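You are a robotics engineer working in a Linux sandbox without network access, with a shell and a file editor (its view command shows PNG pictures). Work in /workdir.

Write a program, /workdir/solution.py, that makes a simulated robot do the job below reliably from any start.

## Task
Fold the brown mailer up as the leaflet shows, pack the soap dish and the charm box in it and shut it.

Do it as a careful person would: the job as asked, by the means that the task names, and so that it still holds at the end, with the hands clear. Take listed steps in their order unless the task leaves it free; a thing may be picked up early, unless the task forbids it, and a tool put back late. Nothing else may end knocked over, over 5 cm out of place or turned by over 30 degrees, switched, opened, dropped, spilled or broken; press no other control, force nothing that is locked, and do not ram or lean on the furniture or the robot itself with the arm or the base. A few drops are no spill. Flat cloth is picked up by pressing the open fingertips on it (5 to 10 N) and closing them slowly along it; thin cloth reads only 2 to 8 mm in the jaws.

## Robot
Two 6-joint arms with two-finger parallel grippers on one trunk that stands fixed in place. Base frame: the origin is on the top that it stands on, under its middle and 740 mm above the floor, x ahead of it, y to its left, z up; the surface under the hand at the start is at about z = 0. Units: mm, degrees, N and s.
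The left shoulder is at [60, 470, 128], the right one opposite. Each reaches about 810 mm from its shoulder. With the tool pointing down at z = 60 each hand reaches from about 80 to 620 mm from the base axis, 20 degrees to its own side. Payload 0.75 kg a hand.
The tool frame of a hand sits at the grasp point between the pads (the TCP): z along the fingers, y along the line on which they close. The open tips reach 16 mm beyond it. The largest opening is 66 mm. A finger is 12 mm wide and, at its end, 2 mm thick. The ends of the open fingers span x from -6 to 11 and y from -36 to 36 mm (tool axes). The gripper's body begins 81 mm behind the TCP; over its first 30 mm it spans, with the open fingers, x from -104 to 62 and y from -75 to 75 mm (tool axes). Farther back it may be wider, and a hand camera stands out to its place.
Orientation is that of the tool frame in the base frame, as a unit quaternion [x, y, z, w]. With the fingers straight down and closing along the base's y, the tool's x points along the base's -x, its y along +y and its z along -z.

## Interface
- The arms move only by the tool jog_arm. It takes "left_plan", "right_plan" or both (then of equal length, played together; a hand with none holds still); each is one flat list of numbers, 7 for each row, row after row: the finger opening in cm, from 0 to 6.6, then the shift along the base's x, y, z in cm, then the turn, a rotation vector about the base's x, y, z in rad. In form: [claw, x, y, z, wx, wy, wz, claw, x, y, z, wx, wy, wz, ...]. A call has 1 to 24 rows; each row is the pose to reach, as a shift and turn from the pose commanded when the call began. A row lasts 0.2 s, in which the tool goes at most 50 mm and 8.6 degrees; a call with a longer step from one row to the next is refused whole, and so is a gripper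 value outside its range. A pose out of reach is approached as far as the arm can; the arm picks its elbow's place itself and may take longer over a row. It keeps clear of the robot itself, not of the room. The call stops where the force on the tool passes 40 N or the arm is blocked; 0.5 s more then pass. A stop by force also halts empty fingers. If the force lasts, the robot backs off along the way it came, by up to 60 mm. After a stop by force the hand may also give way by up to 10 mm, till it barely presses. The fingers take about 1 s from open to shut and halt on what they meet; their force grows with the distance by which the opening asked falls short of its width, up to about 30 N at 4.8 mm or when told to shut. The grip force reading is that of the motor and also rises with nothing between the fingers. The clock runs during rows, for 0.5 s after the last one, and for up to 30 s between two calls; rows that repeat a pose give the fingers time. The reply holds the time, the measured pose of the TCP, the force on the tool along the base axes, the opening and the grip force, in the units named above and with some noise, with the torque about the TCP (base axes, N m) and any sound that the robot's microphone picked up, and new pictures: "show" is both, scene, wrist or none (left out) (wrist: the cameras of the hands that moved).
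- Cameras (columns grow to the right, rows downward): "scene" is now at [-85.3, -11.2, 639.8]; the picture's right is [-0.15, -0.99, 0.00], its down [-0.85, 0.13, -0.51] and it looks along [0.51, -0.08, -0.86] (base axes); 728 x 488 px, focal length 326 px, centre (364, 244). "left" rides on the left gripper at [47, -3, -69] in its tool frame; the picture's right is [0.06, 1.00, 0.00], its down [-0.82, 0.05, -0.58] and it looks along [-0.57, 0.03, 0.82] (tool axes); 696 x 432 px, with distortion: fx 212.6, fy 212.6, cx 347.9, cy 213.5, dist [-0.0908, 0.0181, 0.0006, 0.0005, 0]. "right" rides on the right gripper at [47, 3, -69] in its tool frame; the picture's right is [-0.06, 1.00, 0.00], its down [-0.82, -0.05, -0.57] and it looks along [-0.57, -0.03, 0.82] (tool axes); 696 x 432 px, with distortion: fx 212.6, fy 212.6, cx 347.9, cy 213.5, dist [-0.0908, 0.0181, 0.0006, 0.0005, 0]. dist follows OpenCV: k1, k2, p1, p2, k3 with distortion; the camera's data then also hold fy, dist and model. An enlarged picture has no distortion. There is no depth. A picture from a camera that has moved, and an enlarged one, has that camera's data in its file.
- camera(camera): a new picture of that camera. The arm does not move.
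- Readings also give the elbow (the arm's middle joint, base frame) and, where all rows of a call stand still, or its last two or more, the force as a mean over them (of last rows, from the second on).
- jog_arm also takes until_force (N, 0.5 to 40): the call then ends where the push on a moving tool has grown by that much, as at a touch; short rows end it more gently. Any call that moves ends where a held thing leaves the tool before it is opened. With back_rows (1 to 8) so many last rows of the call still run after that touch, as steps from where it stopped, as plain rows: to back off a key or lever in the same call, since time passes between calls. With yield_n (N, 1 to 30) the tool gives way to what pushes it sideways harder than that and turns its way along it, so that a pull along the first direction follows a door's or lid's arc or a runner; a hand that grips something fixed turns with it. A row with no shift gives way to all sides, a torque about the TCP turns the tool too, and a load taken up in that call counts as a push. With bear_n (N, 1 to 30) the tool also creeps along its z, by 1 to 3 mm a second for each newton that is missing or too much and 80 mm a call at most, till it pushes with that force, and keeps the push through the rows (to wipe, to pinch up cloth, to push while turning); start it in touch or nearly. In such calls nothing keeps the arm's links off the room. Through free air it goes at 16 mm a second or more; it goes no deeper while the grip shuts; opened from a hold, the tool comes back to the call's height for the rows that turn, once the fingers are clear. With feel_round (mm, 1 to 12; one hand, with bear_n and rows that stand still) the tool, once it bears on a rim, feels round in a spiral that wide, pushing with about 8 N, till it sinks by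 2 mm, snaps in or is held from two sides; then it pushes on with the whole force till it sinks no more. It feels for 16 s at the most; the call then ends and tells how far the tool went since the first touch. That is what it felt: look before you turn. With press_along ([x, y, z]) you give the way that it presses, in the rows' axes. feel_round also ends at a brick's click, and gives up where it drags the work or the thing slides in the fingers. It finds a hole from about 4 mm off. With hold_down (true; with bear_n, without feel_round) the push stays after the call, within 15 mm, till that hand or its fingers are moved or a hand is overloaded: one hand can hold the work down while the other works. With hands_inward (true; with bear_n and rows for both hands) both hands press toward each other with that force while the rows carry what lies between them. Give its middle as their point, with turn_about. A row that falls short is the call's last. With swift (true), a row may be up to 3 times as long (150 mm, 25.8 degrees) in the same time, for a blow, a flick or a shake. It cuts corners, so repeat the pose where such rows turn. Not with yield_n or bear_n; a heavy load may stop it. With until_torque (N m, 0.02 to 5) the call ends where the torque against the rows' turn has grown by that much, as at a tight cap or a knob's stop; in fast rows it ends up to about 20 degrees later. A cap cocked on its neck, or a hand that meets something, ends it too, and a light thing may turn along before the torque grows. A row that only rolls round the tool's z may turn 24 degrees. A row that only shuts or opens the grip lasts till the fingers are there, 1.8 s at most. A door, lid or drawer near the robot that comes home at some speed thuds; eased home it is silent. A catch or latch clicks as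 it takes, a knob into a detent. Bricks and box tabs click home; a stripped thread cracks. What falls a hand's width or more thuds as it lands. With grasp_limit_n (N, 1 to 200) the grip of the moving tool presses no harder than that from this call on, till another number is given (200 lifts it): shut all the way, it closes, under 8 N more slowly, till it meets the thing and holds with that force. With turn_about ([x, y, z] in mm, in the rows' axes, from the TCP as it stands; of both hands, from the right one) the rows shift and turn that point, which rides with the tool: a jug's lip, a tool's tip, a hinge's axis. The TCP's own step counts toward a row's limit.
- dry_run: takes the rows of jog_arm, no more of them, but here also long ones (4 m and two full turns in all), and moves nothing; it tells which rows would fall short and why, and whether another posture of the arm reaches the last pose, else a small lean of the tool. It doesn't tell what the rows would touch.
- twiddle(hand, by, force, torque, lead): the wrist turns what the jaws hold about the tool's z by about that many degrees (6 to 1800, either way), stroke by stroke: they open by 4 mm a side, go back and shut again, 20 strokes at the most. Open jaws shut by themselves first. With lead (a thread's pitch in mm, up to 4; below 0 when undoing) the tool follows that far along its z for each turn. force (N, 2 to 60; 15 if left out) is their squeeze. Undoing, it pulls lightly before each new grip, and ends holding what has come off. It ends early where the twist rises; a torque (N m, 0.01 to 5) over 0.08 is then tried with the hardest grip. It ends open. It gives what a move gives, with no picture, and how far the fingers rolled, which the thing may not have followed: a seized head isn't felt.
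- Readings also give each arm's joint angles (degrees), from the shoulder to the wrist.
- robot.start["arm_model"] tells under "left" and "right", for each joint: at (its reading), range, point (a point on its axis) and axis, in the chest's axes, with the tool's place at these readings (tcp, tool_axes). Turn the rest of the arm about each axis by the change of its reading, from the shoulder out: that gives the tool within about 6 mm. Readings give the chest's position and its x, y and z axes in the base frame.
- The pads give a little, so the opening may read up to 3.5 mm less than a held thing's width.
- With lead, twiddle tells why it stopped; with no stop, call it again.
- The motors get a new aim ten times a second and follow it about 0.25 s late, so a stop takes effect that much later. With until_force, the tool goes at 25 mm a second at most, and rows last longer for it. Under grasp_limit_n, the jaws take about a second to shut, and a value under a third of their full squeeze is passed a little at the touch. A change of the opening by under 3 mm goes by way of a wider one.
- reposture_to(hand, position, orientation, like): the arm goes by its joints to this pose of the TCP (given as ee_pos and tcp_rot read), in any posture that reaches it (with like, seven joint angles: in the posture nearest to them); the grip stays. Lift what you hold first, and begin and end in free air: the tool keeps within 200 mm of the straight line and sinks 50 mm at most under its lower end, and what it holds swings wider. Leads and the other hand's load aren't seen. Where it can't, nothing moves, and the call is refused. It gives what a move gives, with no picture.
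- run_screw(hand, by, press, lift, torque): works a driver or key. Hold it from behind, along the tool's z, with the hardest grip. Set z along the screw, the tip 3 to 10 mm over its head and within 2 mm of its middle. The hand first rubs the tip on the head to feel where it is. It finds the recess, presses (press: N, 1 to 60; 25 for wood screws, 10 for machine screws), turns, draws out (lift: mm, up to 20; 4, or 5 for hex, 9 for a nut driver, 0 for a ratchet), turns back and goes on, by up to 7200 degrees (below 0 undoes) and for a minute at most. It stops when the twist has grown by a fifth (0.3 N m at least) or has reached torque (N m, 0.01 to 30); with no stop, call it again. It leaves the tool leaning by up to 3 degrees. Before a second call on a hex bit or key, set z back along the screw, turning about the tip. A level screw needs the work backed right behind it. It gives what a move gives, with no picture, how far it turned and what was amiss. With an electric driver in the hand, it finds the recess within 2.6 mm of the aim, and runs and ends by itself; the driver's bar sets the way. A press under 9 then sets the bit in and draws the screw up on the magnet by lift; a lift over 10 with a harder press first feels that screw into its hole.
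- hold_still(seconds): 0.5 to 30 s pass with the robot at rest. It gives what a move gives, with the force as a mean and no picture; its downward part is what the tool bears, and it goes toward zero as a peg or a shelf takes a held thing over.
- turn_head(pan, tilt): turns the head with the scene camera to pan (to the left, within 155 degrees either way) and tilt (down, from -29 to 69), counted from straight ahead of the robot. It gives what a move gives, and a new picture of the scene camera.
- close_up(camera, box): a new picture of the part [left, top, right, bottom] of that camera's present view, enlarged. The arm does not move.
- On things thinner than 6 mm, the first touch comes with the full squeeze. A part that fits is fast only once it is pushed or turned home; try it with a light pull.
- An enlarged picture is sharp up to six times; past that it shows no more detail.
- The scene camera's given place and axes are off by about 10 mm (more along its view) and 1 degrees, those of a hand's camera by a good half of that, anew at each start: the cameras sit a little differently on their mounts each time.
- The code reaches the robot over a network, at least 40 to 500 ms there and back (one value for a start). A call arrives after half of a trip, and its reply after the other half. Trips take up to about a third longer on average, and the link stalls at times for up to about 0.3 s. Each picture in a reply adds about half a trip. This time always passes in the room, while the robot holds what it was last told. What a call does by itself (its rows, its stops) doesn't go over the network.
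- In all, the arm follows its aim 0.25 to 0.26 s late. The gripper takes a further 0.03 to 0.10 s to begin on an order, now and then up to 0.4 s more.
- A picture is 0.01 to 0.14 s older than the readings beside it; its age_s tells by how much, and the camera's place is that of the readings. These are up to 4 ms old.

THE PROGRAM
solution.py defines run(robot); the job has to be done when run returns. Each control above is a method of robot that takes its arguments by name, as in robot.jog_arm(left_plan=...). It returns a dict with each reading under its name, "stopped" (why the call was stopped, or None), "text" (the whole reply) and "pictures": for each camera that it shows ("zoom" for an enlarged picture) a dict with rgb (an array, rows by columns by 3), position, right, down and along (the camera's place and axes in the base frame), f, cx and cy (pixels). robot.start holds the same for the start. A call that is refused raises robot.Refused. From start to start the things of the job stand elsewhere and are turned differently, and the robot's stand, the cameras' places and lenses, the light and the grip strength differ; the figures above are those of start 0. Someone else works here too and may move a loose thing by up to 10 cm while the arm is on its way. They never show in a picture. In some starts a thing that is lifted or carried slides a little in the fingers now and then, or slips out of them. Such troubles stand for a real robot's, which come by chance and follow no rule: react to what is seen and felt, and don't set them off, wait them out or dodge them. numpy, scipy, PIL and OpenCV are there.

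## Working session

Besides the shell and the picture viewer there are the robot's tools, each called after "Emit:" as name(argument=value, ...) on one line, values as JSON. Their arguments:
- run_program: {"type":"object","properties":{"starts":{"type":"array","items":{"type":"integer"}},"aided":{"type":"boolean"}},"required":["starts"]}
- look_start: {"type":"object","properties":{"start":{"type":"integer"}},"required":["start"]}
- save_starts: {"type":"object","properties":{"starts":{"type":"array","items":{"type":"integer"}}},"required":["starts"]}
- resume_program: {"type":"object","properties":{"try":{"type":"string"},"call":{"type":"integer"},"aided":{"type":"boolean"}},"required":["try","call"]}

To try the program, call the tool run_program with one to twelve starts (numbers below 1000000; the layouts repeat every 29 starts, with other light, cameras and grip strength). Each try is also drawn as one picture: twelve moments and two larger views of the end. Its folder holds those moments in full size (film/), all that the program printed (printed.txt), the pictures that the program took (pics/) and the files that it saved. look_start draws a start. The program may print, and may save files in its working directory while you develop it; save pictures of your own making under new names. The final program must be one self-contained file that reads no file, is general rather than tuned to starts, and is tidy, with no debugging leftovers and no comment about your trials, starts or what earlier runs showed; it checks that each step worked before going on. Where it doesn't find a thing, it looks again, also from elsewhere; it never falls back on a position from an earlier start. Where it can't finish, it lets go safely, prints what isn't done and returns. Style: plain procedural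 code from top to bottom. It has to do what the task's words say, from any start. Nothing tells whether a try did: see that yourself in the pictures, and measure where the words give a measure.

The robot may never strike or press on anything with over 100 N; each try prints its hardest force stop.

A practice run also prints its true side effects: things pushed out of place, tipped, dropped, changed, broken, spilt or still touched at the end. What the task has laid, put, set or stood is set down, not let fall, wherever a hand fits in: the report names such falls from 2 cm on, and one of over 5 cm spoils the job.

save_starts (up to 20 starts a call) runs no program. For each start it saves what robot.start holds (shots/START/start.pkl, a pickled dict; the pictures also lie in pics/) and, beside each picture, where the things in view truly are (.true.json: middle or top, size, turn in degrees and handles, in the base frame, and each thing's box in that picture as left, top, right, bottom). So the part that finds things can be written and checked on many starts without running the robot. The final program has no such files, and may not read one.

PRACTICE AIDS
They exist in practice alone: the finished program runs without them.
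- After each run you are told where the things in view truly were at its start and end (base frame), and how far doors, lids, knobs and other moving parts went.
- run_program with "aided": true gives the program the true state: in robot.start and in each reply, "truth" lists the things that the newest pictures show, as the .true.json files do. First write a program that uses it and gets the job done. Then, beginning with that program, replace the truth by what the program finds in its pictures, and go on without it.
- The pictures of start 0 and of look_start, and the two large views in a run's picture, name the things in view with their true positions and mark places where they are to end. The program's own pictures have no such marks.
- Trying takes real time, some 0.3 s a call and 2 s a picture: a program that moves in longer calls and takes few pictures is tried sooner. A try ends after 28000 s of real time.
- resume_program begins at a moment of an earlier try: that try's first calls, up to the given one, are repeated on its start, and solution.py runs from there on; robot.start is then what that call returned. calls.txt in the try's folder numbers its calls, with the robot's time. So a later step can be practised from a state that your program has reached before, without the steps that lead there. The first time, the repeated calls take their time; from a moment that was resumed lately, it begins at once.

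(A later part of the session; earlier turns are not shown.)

```bash
cd /workdir && ls && wc -l *.py && cat a_motion.py && cat d_fold.py
```

```text
a_motion.py
b_vision.py
c_find.py
c_track.py
d_fold.py
dev.py
e.py
fake.py
fit1.py
fit2.py
fit3.py
last.sh
lib.py
lib0.py
m.py
mk.py
pics
rect0.py
runs
shots
solution.py
start0
t1.py
t2.py
t3.py
t4.py
t5.py
t6.py
t7.py
t8.py
t9.py
tl.py
v
   240 a_motion.py
   129 b_vision.py
   194 c_find.py
   112 c_track.py
   291 d_fold.py
    49 dev.py
     9 e.py
    29 fake.py
    21 fit1.py
    22 fit2.py
    24 fit3.py
    22 lib.py
   125 lib0.py
    14 m.py
     5 mk.py
    21 rect0.py
  1039 solution.py
    21 t1.py
    18 t2.py
    36 t3.py
    14 t4.py
     6 t5.py
    11 t6.py
    14 t7.py
    19 t8.py
    17 t9.py
    19 tl.py
  2521 total
import numpy as np
import cv2
from scipy.ndimage import map_coordinates
from scipy.spatial import cKDTree
from scipy.spatial.transform import Rotation

HANDS = ('left', 'right')
SHOULDER = {'left': np.array([60., 470., 128.]), 'right': np.array([60., -470., 128.])}
STIFFNESS = np.array([43., 265., 227., 78., 37., 10.4])    # of the joints, N m/rad
SAG = np.array([0., .43, .45, 0., .1, 0.])                 # of the joints under their own weight, degrees
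STICK = np.array([.28, .48, .48, .12, .15, .33])           # how far friction keeps them behind, degrees
DOWN = np.diag([-1., 1., -1.])
UP = np.array([0., 0., 1.])
TIP = np.array([2.5, 0., 16.])                             # from the TCP to the middle of the fingertips
SPREAD = np.array([0., .515, 0.])                          # from there to a fingertip, for each mm of opening
S = {}                                                     # all that the program knows


class Trouble(Exception):
    """A step could not be done."""


# ---------------------------------------------------------------- arm model

def turn(x=0., y=0., z=0.):
    """Rotation matrix of a rotation vector in degrees."""
    return Rotation.from_rotvec(np.radians([x, y, z])).as_matrix()


def wrap(angle):
    return (angle + 180.) % 360. - 180.


def inverse(hand, p, R):
    """Joint angles that put the TCP at p, R."""
    w = p - 199.8 * R[:, 2] - SHOULDER[hand]
    r, d, upper = np.hypot(w[0], w[1]), np.linalg.norm(w), np.hypot(59.55, 300.)
    crank = np.arctan2(59.55, 300.)
    elbow = np.arccos(np.clip((d * d - upper ** 2 - 9e4) / (600. * upper), -1, 1)) + crank
    lift = np.arctan2(r, w[2]) - np.arccos(np.clip((upper ** 2 + d * d - 9e4) / (2 * upper * d), -1, 1)) - crank
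    q = np.degrees([np.arctan2(w[1], w[0]), lift, elbow])
    Q = (turn(z=q[0]) @ turn(y=q[1] + q[2])).T @ R
    wrist = [np.arctan2(Q[1, 2], Q[0, 2]), np.arccos(np.clip(Q[2, 2], -1, 1)), np.arctan2(Q[2, 1], -Q[2, 0])]
    return np.r_[q, np.degrees(wrist)]


def forward(hand, q):
    """Place and axes of the TCP, and the Jacobian there (m, rad)."""
    waist = turn(z=q[0])
    upper = waist @ turn(y=q[1])
    fore = upper @ turn(y=q[2])
    rolled = fore @ turn(z=q[3])
    R = rolled @ turn(y=q[4]) @ turn(z=q[5])
    shoulder = SHOULDER[hand]
    elbow = shoulder + upper @ [59.55, 0., 300.]
    wrist = elbow + 300. * fore[:, 2]
    p = wrist + 199.8 * R[:, 2]
    axes = np.array([waist[:, 2], waist[:, 1], waist[:, 1], fore[:, 2], rolled[:, 1], R[:, 2]])
    points = np.array([shoulder, shoulder, elbow, wrist, wrist, wrist])
    return p, R, np.vstack([np.cross(axes, p - points).T / 1000., axes.T])


def joints(hand):
    """Joint angles as the motors read them."""
    r = S['last']
    return inverse(hand, np.array(r[hand + '_ee_pos']), Rotation.from_quat(r[hand + '_tcp_rot']).as_matrix())


def true_pose(hand, q, errors):
    """Where the tool truly is. errors: of the six joints, of the shoulder's place, and of the camera's seat."""
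    p, R, _ = forward(hand, q + errors[:6])
    return p + errors[6:9], R


def reading(hand):
    return true_pose(hand, joints(hand), S[hand]['errors'])


def axes_of(aim):
    """Tool axes of an aim: rolled about the vertical, then swung away from it."""
    return turn(*aim['swing']) @ turn(z=aim['roll']) @ DOWN


def lever(aim):
    """From the TCP to the fingertip that the aim is about."""
    return axes_of(aim) @ (TIP + SPREAD * aim['finger'] * aim['grip'])


def swing_and_roll(R, guess):
    """The swing and the roll, nearest to a guess, that give these tool axes."""
    axis = np.cross([0., 0., -1.], R[:, 2])
    swing = np.degrees(axis / max(np.linalg.norm(axis), 1e-9) * np.arccos(np.clip(-R[2, 2], -1, 1)))
    flat = turn(*-swing) @ R @ DOWN
    return swing, guess + wrap(np.degrees(np.arctan2(flat[1, 0], flat[0, 0])) - guess)


def adopt(hand):
    """Take the measured pose as the aim."""
    (p, R), q, arm = reading(hand), joints(hand), S[hand]
    swing, roll = swing_and_roll(R, q[0] - q[5] - q[3] * np.cos(np.radians(q[4])))
    grip = arm['aim']['grip'] if 'aim' in arm else min(66., S['last'][hand + '_width'])
    arm.update(aim=dict(at=p + R @ TIP, swing=swing, roll=roll, grip=grip, finger=0, push=np.zeros(3), shut=0), q=q)


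def resync(hand):
    """After a stop, the robot holds the measured pose."""
    adopt(hand)
    S[hand].update(way=np.zeros(6), sent=forward(hand, joints(hand) - S[hand]['sag'])[:2])


def joints_for(hand, aim):
    errors = S[hand]['errors']
    return inverse(hand, aim['at'] - lever(aim) - errors[6:9], axes_of(aim)) - errors[:6]


def command(hand, aim):
    """The pose to command so that the soft, sticky joints come to the aim and push as asked."""
    arm, q = S[hand], joints_for(hand, aim)
    arm['way'] = np.clip(arm['way'] + wrap(q - arm['q']) / .15, -1, 1)
    arm['q'] = q
    torque = forward(hand, q)[2].T @ np.r_[aim['push'], np.cross(lever(aim) / 1000., aim['push'])]
    return forward(hand, q - arm['sag'] + STICK * arm['way'] + np.degrees(torque / STIFFNESS))[:2]


def send(rows, **options):
    """Play rows of (place, axes, opening) for both hands. False if a call was stopped."""
    for first in range(0, len(rows['left']), 24):
        plans = {}
        for hand in HANDS:
            p0, R0 = S[hand]['sent']
            plans[hand + '_plan'] = [float(v) for p, R, grip in rows[hand][first:first + 24] for v in
                                     (grip / 10, *(p - p0) / 10, *Rotation.from_matrix(R @ R0.T).as_rotvec())]
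        S['last'] = S['robot'].jog_arm(**plans, **options)
        if S['last']['stopped'] or 'short' in S['last']['text']:
            extra(S['last'])
            for hand in HANDS:
                resync(hand)
            return False
        for hand in HANDS:
            S[hand]['sent'] = rows[hand][first:first + 24][-1][:2]
    return True


def move(paths, step=30., wait=0, **options):
    """Move along lists of aims, one list a hand, played side by side. step is in mm a row."""
    rows = {hand: [] for hand in HANDS}
    for k in range(max(len(path) for path in paths.values())):
        legs, count = {}, 1
        for hand in HANDS:
            old = dict(S[hand]['aim'])
            new = {**old, **(paths[hand][k] if k < len(paths.get(hand, ())) else {})}
            shift = lever({**old, 'finger': new['finger']}) - lever(old)
            old.update(at=old['at'] + shift, finger=new['finger'])
            if k >= len(paths.get(hand, ())) or 'at' not in paths[hand][k]:
                new['at'] = old['at']
            angle = np.linalg.norm(new['swing'] - old['swing']) + abs(new['roll'] - old['roll'])
            count = max(count, np.linalg.norm(new['at'] - old['at']) / step, angle / 6.,
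                        np.linalg.norm(new['push'] - old['push']) / 3., abs(new['grip'] - old['grip']) / 12.)
            legs[hand] = old, new
        count = int(np.ceil(count))
        for hand, (old, new) in legs.items():
            for i in range(1, count + 1):
                aim = {key: old[key] + (new[key] - old[key]) * i / count for key in new}
                rows[hand].append((*command(hand, aim), 0. if new['shut'] else aim['grip']))
            S[hand]['aim'] = new
    for hand in HANDS:
        rows[hand] += rows[hand][-1:] * wait
    return send(rows, **options)


def settle(*hands, within=1.2):
    """Bring hands that are in free air closer to their aims, by learning how their joints sag here."""
    for _ in range(2):
        off = [hand for hand in hands if np.linalg.norm(miss(hand)) > within]
        for hand in off:
            arm = S[hand]
            error = np.clip(wrap(joints(hand) - arm['q']), -1.5, 1.5)
            arm['sag'] = arm['sag'] + error
            arm['way'] = np.where(abs(error) > .08, -np.sign(error), arm['way'])
        if off:
            move({hand: [{}] for hand in off}, wait=1)


def miss(hand):
    """From the aim to where the aimed fingertip is."""
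    (p, R), now = reading(hand), S[hand]['aim']
    return p + R @ (TIP + SPREAD * now['finger'] * now['grip']) - now['at']


# ---------------------------------------------------------------- aims in the mailer's frame

def side(hand):
    """+1 for the hand on the mailer's +x side, -1 for the other."""
    return 1 if (turn(z=S['yaw'])[1, 0] > 0) == (hand == 'left') else -1


def side_axes(hand):
    """Columns: outward to this hand's side, toward the lid, up."""
    return turn(z=S['yaw']) * [side(hand), 1, 1]


def aim(hand, at=None, lean=None, mount=None, grip=None, finger=None, push=None, axes=None, shut=None):
    """An aim in the hand's side axes, from the middle of the mailer's floor.

    lean: degrees that the hand leans outward and toward the lid. mount: the way that the tool's -x points,
    0 inward, 90 to the lid, -90 to the front. finger: +1 or -1 to aim with the finger that lies toward the lid
    or the front at mount 0 (inward or outward at mount -90), 0 for the middle. push: the force to exert.
    """
    M, out = side_axes(hand), {}
    handed = side(hand)
    if at is not None:
        out['at'] = S['centre'] + M @ at
    if lean is not None:
        out['swing'] = np.cross([0., 0., 1.], M @ [lean[0], lean[1], 0.])
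    natural = -90. if hand == 'left' else 90.
    if axes is not None:
        z, x = -M @ axes[0], -M @ axes[1]
        out['swing'], out['roll'] = swing_and_roll(np.c_[x, np.cross(z, x), z], natural / 2)
    if mount is not None:
        out['roll'] = natural + wrap(S['yaw'] + 90. + 90. * handed - natural) - handed * mount
    if grip is not None:
        out['grip'] = float(grip)
    if finger is not None:
        out['finger'] = -handed * finger
    if push is not None:
        out['push'] = M @ push
    if shut is not None:
        out['shut'] = shut
    return out


def fingertip(hand):
    """Where the readings put the aimed fingertip, in the hand's side axes."""
    p, R = reading(hand)
    offset = TIP + SPREAD * S[hand]['aim']['finger'] * S['last'][hand + '_width']
    return side_axes(hand).T @ (p + R @ offset - S['centre'])


def force(hand):
    return side_axes(hand).T @ S['last'][hand + '_wrist_force']
# ---------------------------------------------------------------- folding

def other(hand):
    return HANDS[1 - HANDS.index(hand)]


def polar(angle):
    return np.array([np.cos(np.radians(angle)), np.sin(np.radians(angle))])


def go(hand, *aims, **options):
    """Move one hand through aims, each given as the keywords of aim."""
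    return move({hand: [aim(hand, **one) for one in aims]}, **options)


def away():
    """+1 if the lid lies away from the robot, -1 if toward it."""
    return 1 if wrap(S['yaw']) < 0 else -1


def dwell(seconds):
    """Give a crease time to set."""
    S['last'] = S['robot'].hold_still(seconds=seconds)


def hold(hand, u, y, lean, mount=0, push=12., over=70.):
    """Press the shut fingers on the card, to keep the mailer in its place."""
    go(hand, dict(at=(u, y, over), lean=lean, mount=mount, grip=0, finger=0), dict(at=(u, y, 14)), step=40)
    go(hand, dict(at=(u, y, 5)), dict(push=(0, 0, -push)), step=5)


def unhold(hand, by=(0, 0, 65)):
    at = fingertip(hand)
    go(hand, dict(push=(0, 0, 0)), dict(at=at + 15 * UP), dict(at=at + by))


def slide(goal):
    """Drag the blank to a pose, with a fingertip of each hand pressed on it."""
    for _ in range(4):
        start = pose_now()
        change = np.r_[goal[:2] - start[:2], wrap(goal[2] - start[2])]
        if np.hypot(*change[:2]) < 7 and abs(change[2]) < 3:
            return
        move({hand: [aim(hand, (160, -8, 70), (25, 0), -90, 0, 0), aim(hand, (128, -8, 13))] for hand in HANDS}, step=40)
        move({hand: [aim(hand, (128, -8, 4.5), push=(0, 0, -5))] for hand in HANDS}, step=5)
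        st('down')
        paths = {hand: [] for hand in HANDS}
        for part in (.25, .5, .75, 1.):
            set_frame(start + part * change)
            for hand in HANDS:
                one = aim(hand, (128, -8, 4.5), (25, 0), -90)
                one['push'] = np.r_[1.5 * change[:2] / max(np.hypot(*change[:2]), 10), -5.]
                paths[hand].append(one)
        move(paths, step=12)
        st('slid')
        move({hand: [aim(hand, push=(0, 0, 0)), aim(hand, (140, -8, 30)), aim(hand, (190, -20, 80))] for hand in HANDS})
        stand_clear()
        locate()


def flap_at(hinge, out, mount, length):
    """A flat flap: a point of its hinge, the way out to its edge, and the way along the hinge that a hand faces."""
    return dict(root=np.r_[hinge, 2.], out=np.r_[out, 0.], mount=np.r_[mount, 0.], length=length)


def ray(flap, angle):
    return polar(angle) @ [flap['out'], UP]


def posture(flap, angle, skew):
    """The axes of a hand that lies in the flap's plane at this angle, skewed along the hinge."""
    c, s = polar(skew)
    return c * ray(flap, angle) + s * flap['mount'], c * flap['mount'] - s * ray(flap, angle)


def pry(hand, flap, skew, under=0., angle=38., press=7.5):
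    """Press a finger's pad on the edge of a flat flap and carry the edge along its arc. False if it got away.

    under: how far the finger can reach below the flap, where that juts out over the table's edge."""
    root, out, radius = flap['root'] - (.5 + under) * UP, flap['out'], flap['length'] + .5
    before, down = root + (radius + 7) * out, UP * (under == 0)
    go(hand, dict(at=before + 50 * UP, axes=posture(flap, 82 - 1.4 * under, skew), grip=40 + 1.5 * under, finger=-np.cross(flap['mount'], out)[2]),
       dict(at=before + 10 * down), step=40)
    settle(hand)
    go(hand, dict(at=before, push=-5 * down), dict(at=root + radius * out, push=-4 * down),
       dict(push=-press * out - 3 * down), step=4)
    st('edge')
    radius = np.clip((fingertip(hand) - root) @ out, radius - 3, radius + 3)
    go(hand, *[dict(at=root + radius * ray(flap, a), push=.5 * ray(flap, a + 90) - press * ray(flap, a))
               for a in np.linspace(0, angle, 5)[1:]], step=3)
    st('arc')
    return (fingertip(hand) - root) @ ray(flap, angle) > radius - 4


def scoop(hand, flap, skew):
    """Slip a finger under a flap that has been pried up, and grip it at about 52 degrees."""
    root, out, length = flap['root'], flap['out'], flap['length']
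    go(hand, dict(at=root + (length + 13) * out + 40 * UP, axes=posture(flap, 52, skew), grip=30,
                  finger=-np.cross(flap['mount'], out)[2]), dict(at=root + (length + 13) * out + 8 * UP))
    settle(hand)
    st('pried')
    go(hand, dict(at=root + (length + 7) * out, push=-2 * UP))
    go(hand, *[dict(at=root + length * ray(flap, a) - under * ray(flap, 52), push=-out)
               for a, under in ((12, 10), (22, 12), (34, 16), (43, 21), (50, 26))], step=5)
    go(hand, dict(grip=0, push=(0, 0, 0)), wait=3)
    st('grip')
    return S['last'][hand + '_width'] > 1


def take_flap(hand, flap, angle, holder):
    """Pry a flat flap up and grip it, while the other hand holds the mailer down."""
    for _ in range(5):
        hold(other(hand), *holder, push=16, over=90)
        pry(hand, flap, 10, angle=angle)
        go(hand, dict(at=flap['root'] + (flap['length'] + 11) * ray(flap, angle), push=(0, 0, 0)))
        if scoop(hand, flap, 10):
            return
        go(hand, dict(at=flap['root'] + 90 * ray(flap, 50)))
        unhold(other(hand), (0, 0, 90))
        stand_clear()
        locate()
    raise Trouble('a flap could not be gripped')


def press_crease(hand, end, following):
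    """Press a wall that the other hand holds bent over, so hard that it will rest nearly upright.

    end: +1 for the back wall, -1 for the front one. following: the other hand's aim meanwhile."""
    wall = flap_at((62, end * 56.5), (0, end), (-1, 0), 59.)

    def on(angle):
        return wall['root'] + 48 * ray(wall, angle) + 2 * ray(wall, angle - 90)
    go(hand, dict(at=on(132) + (70, 10 * end, 60), lean=(22, 14 * (end > 0)), mount=0, grip=0, finger=0),
       dict(at=on(132) + 20 * UP), dict(at=on(137)), step=25)
    move({hand: [aim(hand, on(148), push=17 * ray(wall, 260))], other(hand): [aim(other(hand), **following)]}, step=3)
    st('pressed', 1)
    dwell(8)
    st('dwelt', 1)
    S['angles'].update({('back ear' if end > 0 else 'front ear', s): -13. for s in (1, -1)})
    go(hand, dict(push=(0, 0, 0)), dict(at=on(130) + 20 * UP), dict(at=(200, end * 60, 110)))


def raise_front_wall(hand, under):
    """Lift the front wall by its edge, take it, and bend it so far over that it stays up."""
    helper, wall = other(hand), flap_at((48, -56.5), (0, -1), (-1, 0), 59.5)
    hold(helper, 30, -15, (18, 24), push=18)
    print(pry(hand, wall, -20, under, press=3.5))
    go(hand, *[dict(at=wall['root'] + 59.5 * ray(wall, a) - deep * ray(wall, 78) + 2 * ray(wall, -8), push=1.5 * ray(wall, a + 90),
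                    axes=posture(wall, 78, -12), grip=36) for a, deep in ((52, 14), (66, 20), (78, 25))], step=6)
    st('stood')
    go(hand, dict(grip=0, push=(0, 0, 0)), wait=3)
    st('grip')
    if S['last'][hand + '_width'] < 1:
        raise Trouble('a flap could not be gripped')
    unhold(helper, (140, 30, 100))
    mark('front gripped')
    bend_front_wall(hand)


def bend_front_wall(hand):
    helper, wall = other(hand), flap_at((48, -56.5), (0, -1), (-1, 0), 59.5)

    def swung(angle, down):
        return dict(at=wall['root'] + 34 * ray(wall, angle), axes=posture(wall, min(angle, 142), -12), finger=0, push=-down * UP)
    go(hand, *[swung(angle, 3) for angle in (95, 110, 125, 137)], step=8)
    st('over')
    press_crease(helper, -1, swung(147, 3))
    go(hand, *[swung(angle, 2) for angle in (135, 120, 105, 92)], dict(grip=36, push=(0, 0, 0)), step=8)
    st('open')
    go(hand, dict(at=(48, -58, 90)))
    S['angles']['front'] = 87.


def wing_aim(wall, wing, pivot, along=66., out=24.):
    """The aim of a hand that holds the wing, with the lid in line with the back wall."""
    r, n = np.r_[0., polar(wall + 2)], np.r_[0., polar(wall + 92)]
    w = polar(wing) @ [(1., 0., 0.), n]
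    c, s = polar(pivot)
    up_hand = c * w + s * r
    at = np.r_[76.4, (56.5, 2.) + 59 * polar(wall)] + along * r + (out + 6) * w - 6 * up_hand
    return dict(at=at, axes=(up_hand, away() * (c * r - s * w)))


def raise_back_wall(hand):
    """Take the lid by a wing and swing it, with the back wall, so far over that the wall stays up."""
    helper = other(hand)
    wing = flap_at((76.4, 181), (1, 0), (0, away()), 50.6)
    take_flap(hand, wing, 38, (25, 170, (25, -10), 0))
    unhold(helper, (0, 0, 80))
    hold(helper, 70, -5, (45, 0), 90 * away(), 14, 80)
    mark('gripped')

    def swung(wall, wing, pivot, down):
        return dict(**wing_aim(wall, wing, pivot), finger=0,
                    push=(40 + 1.2 * wall) / 125 * np.r_[0, polar(wall + 90)] - down * np.r_[0, polar(wall)])
    for step in (15, 50, 8, 0), (35, 45, 25, 0), (60, 36, 42, 0), (80, 25, 50, 2), (97, 15, 55, 8):
        go(hand, swung(*step), step=12)
        st(step)
    unhold(helper, (90, 0, 70))
    for wall, wing, down in (115, 8, 5), (135, 0, 3):
        go(hand, dict(**wing_aim(wall, wing, 60), push=-down * UP), step=12)
        st(wall)
    mark('back over')
    press_crease(helper, 1, dict(**wing_aim(146, 0, 60), push=-2 * UP))
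    go(hand, *[wing_aim(wall, 0, 60) for wall in (130, 115, 100)], step=12)
    st('back')
    go(hand, dict(grip=30, push=(0, 0, 0)), wait=2)
    go(hand, wing_aim(95, 0, 55, along=100, out=80))
    S['angles']['back'], S['angles']['wing', side(hand)] = 86., 12.
    st('free')


def sweep_ear(hand, end, leans):
    """Push an ear round with the fingertips, low down, so far that it springs back to a right angle.

    end: +1 for the back ear, -1 for the front one. leans: of the hand, at each 30 degrees."""
    def behind(angle, z, gap):
        u, y = 42 * polar(angle) + gap * polar(angle - 90)
        return 85 + u, end * (58.5 - y), z
    go(hand, dict(at=(200, end * 60, 80), lean=(leans[0][0], -20), mount=-90, grip=0, finger=0), dict(at=(165, end * 95, 35), lean=leans[0]),
       dict(at=behind(-22, 11, 16)), step=40)
    settle(hand)
    go(hand, dict(at=behind(-10, 11, 4)), step=10)
    for angle, z, lean in zip((10, 30, 60, 90, 120, 149), (11, 14, 19, 20, 20, 17), leans):
        go(hand, dict(at=behind(angle, z, 4), lean=lean), step=10)
    dwell(6)
    st('dwelt', 1)
    go(hand, dict(at=behind(120, 20, 4), lean=leans[4]), dict(at=behind(90, 20, 8), lean=leans[3]), dict(at=(130, end * 5, 45), lean=(35, -10)), step=15)
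    S['angles']['back ear' if end > 0 else 'front ear', side(hand)] = 88.
    st('ear', 1)


def fold_ears(hand, last):
    helper = other(hand)
    hold(helper, 112, 0, (25, 0), -90, 20)
    sweep_ear(hand, 1, ((52, -3), (52, -3), (46, -12), (33, -25), (20, -28), (10, -30)))
    sweep_ear(hand, -1, ((25, -20), (25, -18), (28, -10), (28, 0), (28, 0), (25, 10)))
    if last:
        square_walls(hand)
    unhold(helper, (60, -10, 70))
    stand_clear()
    locate({'front': 8, 'back': 8})


def square_walls(hand):
    """Push the front wall, and the lid with the back wall, upright again."""
    go(hand, dict(at=(140, -95, 60), lean=(15, -18)), dict(at=(55, -90, 46)), dict(at=(55, -66, 46)))
    go(hand, dict(at=(55, -54, 46)), step=5, wait=1)
    st('front', 1)
    go(hand, dict(at=(55, -80, 50)), dict(at=(170, -60, 120), lean=(25, 0)), dict(at=(200, 60, 200)), dict(at=(190, 170, 210)),
       dict(at=(55, 170, 195), lean=(20, 10)), step=40)
    go(hand, dict(at=(55, 90, 200)), dict(at=(55, 20, 200)), step=15, wait=1)
    st('back', 1)
    go(hand, dict(at=(55, 80, 240)), dict(at=(220, 60, 240), lean=(20, 0)), step=40)


def on_side_flap(wall, roll, along):
    """The point that far along the inner wall, with the outer wall and both top creases bent by these angles."""
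    u, z = (88.3, 2.) + 59 * polar(wall) + 6.9 * polar(wall + roll) + along * polar(wall + 2 * roll)
    return np.array([u, -6., z])


def raise_side_wall(hand):
    flap = flap_at((151, -5), (1, 0), (0, -1), 60.5)
    take_flap(hand, flap, 50, (30, -20, (22, 0), -90))
    go(hand, *[dict(at=on_side_flap(wall, (slope - wall) / 2, 32), axes=posture(flap, slope, 8), finger=0)
               for wall, slope in ((20, 58), (45, 68), (70, 80), (88, 90))], step=10)
    st('up', 1)
    dwell(3)
    go(hand, dict(at=on_side_flap(60, 8, 32), axes=posture(flap, 76, 8)), dict(grip=40), dict(at=(150, -8, 135)))
    st('free', 1)


def roll_side_wall(hand):
    go(hand, dict(at=(190, -6, 125), lean=(27, -10), mount=-90, grip=60, finger=1), dict(at=(175, -6, 90)))
    for wall, roll, lean, grip in ((58, 11, 27, 60), (82, 12, 27, 60), (88, 22, 27, 60), (89, 34, 27, 60), (89, 45, 25, 54), (89, 55, 20, 49),
                                   (89, 65, 14, 40), (89, 75, 8, 29)):
        go(hand, dict(at=on_side_flap(wall, roll, 36) + np.insert(2 * polar(wall + 2 * roll - 90), 1, 0), lean=(lean, -10), grip=grip), step=10)
        st((wall, roll), 1)
        if roll == 65:
            unhold(other(hand), (0, 0, 80))
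            go(other(hand), dict(at=(200, 0, 110)))
            mark('straddled')
    go(hand, dict(at=(85, -6, 25), lean=(0, -10), finger=0, grip=12), step=5, wait=1)
    st('12', 1);extra(S['last'])
    go(hand, dict(grip=8), wait=3)
    st('8', 1);extra(S['last'])
    go(hand, dict(at=(85, -6, 22), push=(0, 0, -10)), step=3, wait=2)
    st('down', 1);extra(S['last'])
    go(hand, dict(push=(0, 0, 0), at=fingertip(hand)), dict(grip=30), wait=2)
    st('open', 1);extra(S['last'])
```

```bash
cd /workdir && cat dev.py && cat e.py && cat mk.py && cat fake.py
```

```text
import pickle
np.set_printoptions(precision=1,suppress=True,linewidth=200)
class Wrap:
    def __init__(s,robot,n): s.r=robot;s.start=robot.start;s.Refused=robot.Refused;s.n=n;s.states={}
    def __getattr__(s,k):
        def f(**kw):
            s.n+=1
            return getattr(s.r,k)(**kw)
        return f
def mark(tag=''):
    w=S['robot'];w.states[w.n]=pickle.dumps({a:({x:y for x,y in b.items() if x!='pictures'} if a=='last' else b) for a,b in S.items() if a not in('robot','sights')})
    pickle.dump(w.states,open('states.pkl','wb'));print('MARK',w.n,tag,'t',S['last']['time'])
def begin(robot):
    w=Wrap(robot,RESUME[0] if RESUME else 0)
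    if RESUME: S.update(pickle.loads(RESUME[1]));S['robot']=w;[S[h]['aim'].setdefault('shut',0) for h in HANDS]
    else: prepare(w)
    S.setdefault('angles',dict.fromkeys(PANELS,0.))
    return w
def extra(r):
    print('   |',' | '.join(l for l in r['text'].split('\n') if not l.startswith(('left_','right_','time','chest','head','truth','left j','right j','stops so')))[:400])
def A(r=None):
    r=r or S['robot'].camera(camera='scene');o={t['name'][13:]:t['now'] for t in r.get('truth',[]) if 'now' in t}
    for t in r.get('truth',[]):
        if t['name']=='brown mailer lid': o['Z']=t['centre'][2]
    m=[(*map(int,t['centre']),t['yaw'],t['tilt']) for t in r.get('truth',[]) if t['name']=='brown mailer']
    return ' '.join(''.join(w[0] for w in k.split())+('g' if 'wing' in k else '')+'=%.0f'%v for k,v in sorted(o.items()) if abs(v)>1.5)+' '+str(m)
def st(tag='',look=False):
    print(' ',tag,*[f"{h[0]}{fingertip(h)} F{force(h).round().astype(int)}w{S['last'][h+'_width']:.0f}" for h in HANDS if fingertip(h)[0]<185 or fingertip(h)[2]<90],A(None if look else S['last']))
def err(h): return side_axes(h).T@miss(h)
def show_q(h,**k): print('   q',h,joints_for(h,{**S[h]['aim'],**aim(h,**k)}))
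def zoom(P=(0,0,30),w=200):
    c=S['robot'].camera(camera='scene')['pictures']['scene'];u,v=project(c,view_of(c),S['centre']+turn(z=S['yaw'])@P)[0]
    return S['robot'].close_up(camera='scene',box=[int(u-w/2),int(v-w*.4),int(u+w/2),int(v+w*.4)])
_command=command
WARN={}
def command(hand,aim):
    q0=S[hand]['q'];r=_command(hand,aim);q=S[hand]['q'];w=[]
    if q[4]<11: w.append('singular')
    if not(-102<q[1]<68 and 6<q[2]<174 and abs(q[3])<165 and q[4]<123 and abs(q[5])<168): w.append('limit')
    if abs(q-q0).max()>25: w.append('jump')
    if w:
        key=(hand,tuple(w),tuple(np.round(aim['at']/40)))
        if key not in WARN: WARN[key]=1;print('   WARN',hand,w,q.round(0),'at',side_axes(hand).T@(aim['at']-S['centre']))
    return r
def report(pose,angles,loose):
    t=[t for t in S['last'].get('truth',[]) if t['name']=='brown mailer']
    print('   locate',pose,pose-pose_now(),' '.join(f"{''.join(map(str,k))}={v:.0f}" for k,v in angles.items() if v),'| true',A(S['last']))
    n=S['robot'].n
    pickle.dump(dict(sights=[{k:(np.uint8(v) if k in('card','valid') else v) for k,v in s.items() if isinstance(k,str)} for s in S['sights']],pose=pose_now(),angles=S['angles'],loose=dict(loose),fit=(pose,angles),truth=A(S['last'])),open(f'loc{n}.pkl','wb'))
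def run(robot):
    robot=begin(robot)
    S['angles'].update({'front':88.,('front ear',1):-13.,('front ear',-1):-13.})
    stand_clear();locate()
    raise_back_wall('left')
    stand_clear();locate({'back':8});mark('back wall')
    slide(np.array([235.,0,90]))
    mark('slid')
    fold_ears('right',0);mark('ears 1')
import sys,pickle,glob
res=None
if len(sys.argv)>1:
    d=glob.glob(f'runs/{int(sys.argv[1]):03d}_*')[0];n=int(sys.argv[2]);res=(n,pickle.load(open(d+'/states.pkl','rb'))[n])
open('solution.py','w').write(f'RESUME={res!r}\n'+''.join(open(f).read()+'\n\n' for f in sorted(glob.glob('[a-d]_*.py'))+['dev.py','e.py']))
# offline joint-limit check: python3 fake.py [x y yaw]
import sys,pickle,io,contextlib
src=open('solution.py').read();exec(compile(src,'solution.py','exec'))
class Fake:
    Refused=Exception
    def __init__(s): s.start=pickle.load(open('shots/16/start.pkl','rb'));s.t=0
    def jog_arm(s,**k):
        r=dict(S['last']);r['stopped']=None;r['text']='';r['time']=r['time']+len(k['left_plan'])/35+.8
        for h in HANDS:
            row=np.array(k[h+'_plan'][-7:]);p0,R0=S[h]['sent'];p=p0+row[1:4]*10;R=Rotation.from_rotvec(row[4:]).as_matrix()@R0
            q=inverse(h,p,R)+S[h]['sag']-STICK*S[h]['way'];p,R,_=forward(h,q)
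            r[h+'_ee_pos']=p;r[h+'_tcp_rot']=Rotation.from_matrix(R).as_quat();r[h+'_width']=max(2,S[h]['aim']['grip'])
        return r
def st(*a,**k):pass
def zoom(*a,**k):pass
def mark(*a,**k):print('mark',a,round(S['last']['time']))
def A(*a):return ''
def settle(*a,**k):pass
def track(*a,**k):pass
def dwell(*a):pass
def fingertip(h):return side_axes(h).T@(S[h]['aim']['at']-S['centre'])
def track_flat(*a,**k):pass
def locate(*a,**k):return S['angles']
def picture_of(*a,**k):pass
if len(sys.argv)>1:
    _b=begin
    def begin(r):
        w=_b(r);set_frame([float(v) for v in sys.argv[1:]]);[S[h]['aim'].update(aim(h,(190,0,110),(20,0),0)) for h in HANDS];return w
run(Fake());print('time',S['last']['time'])
```

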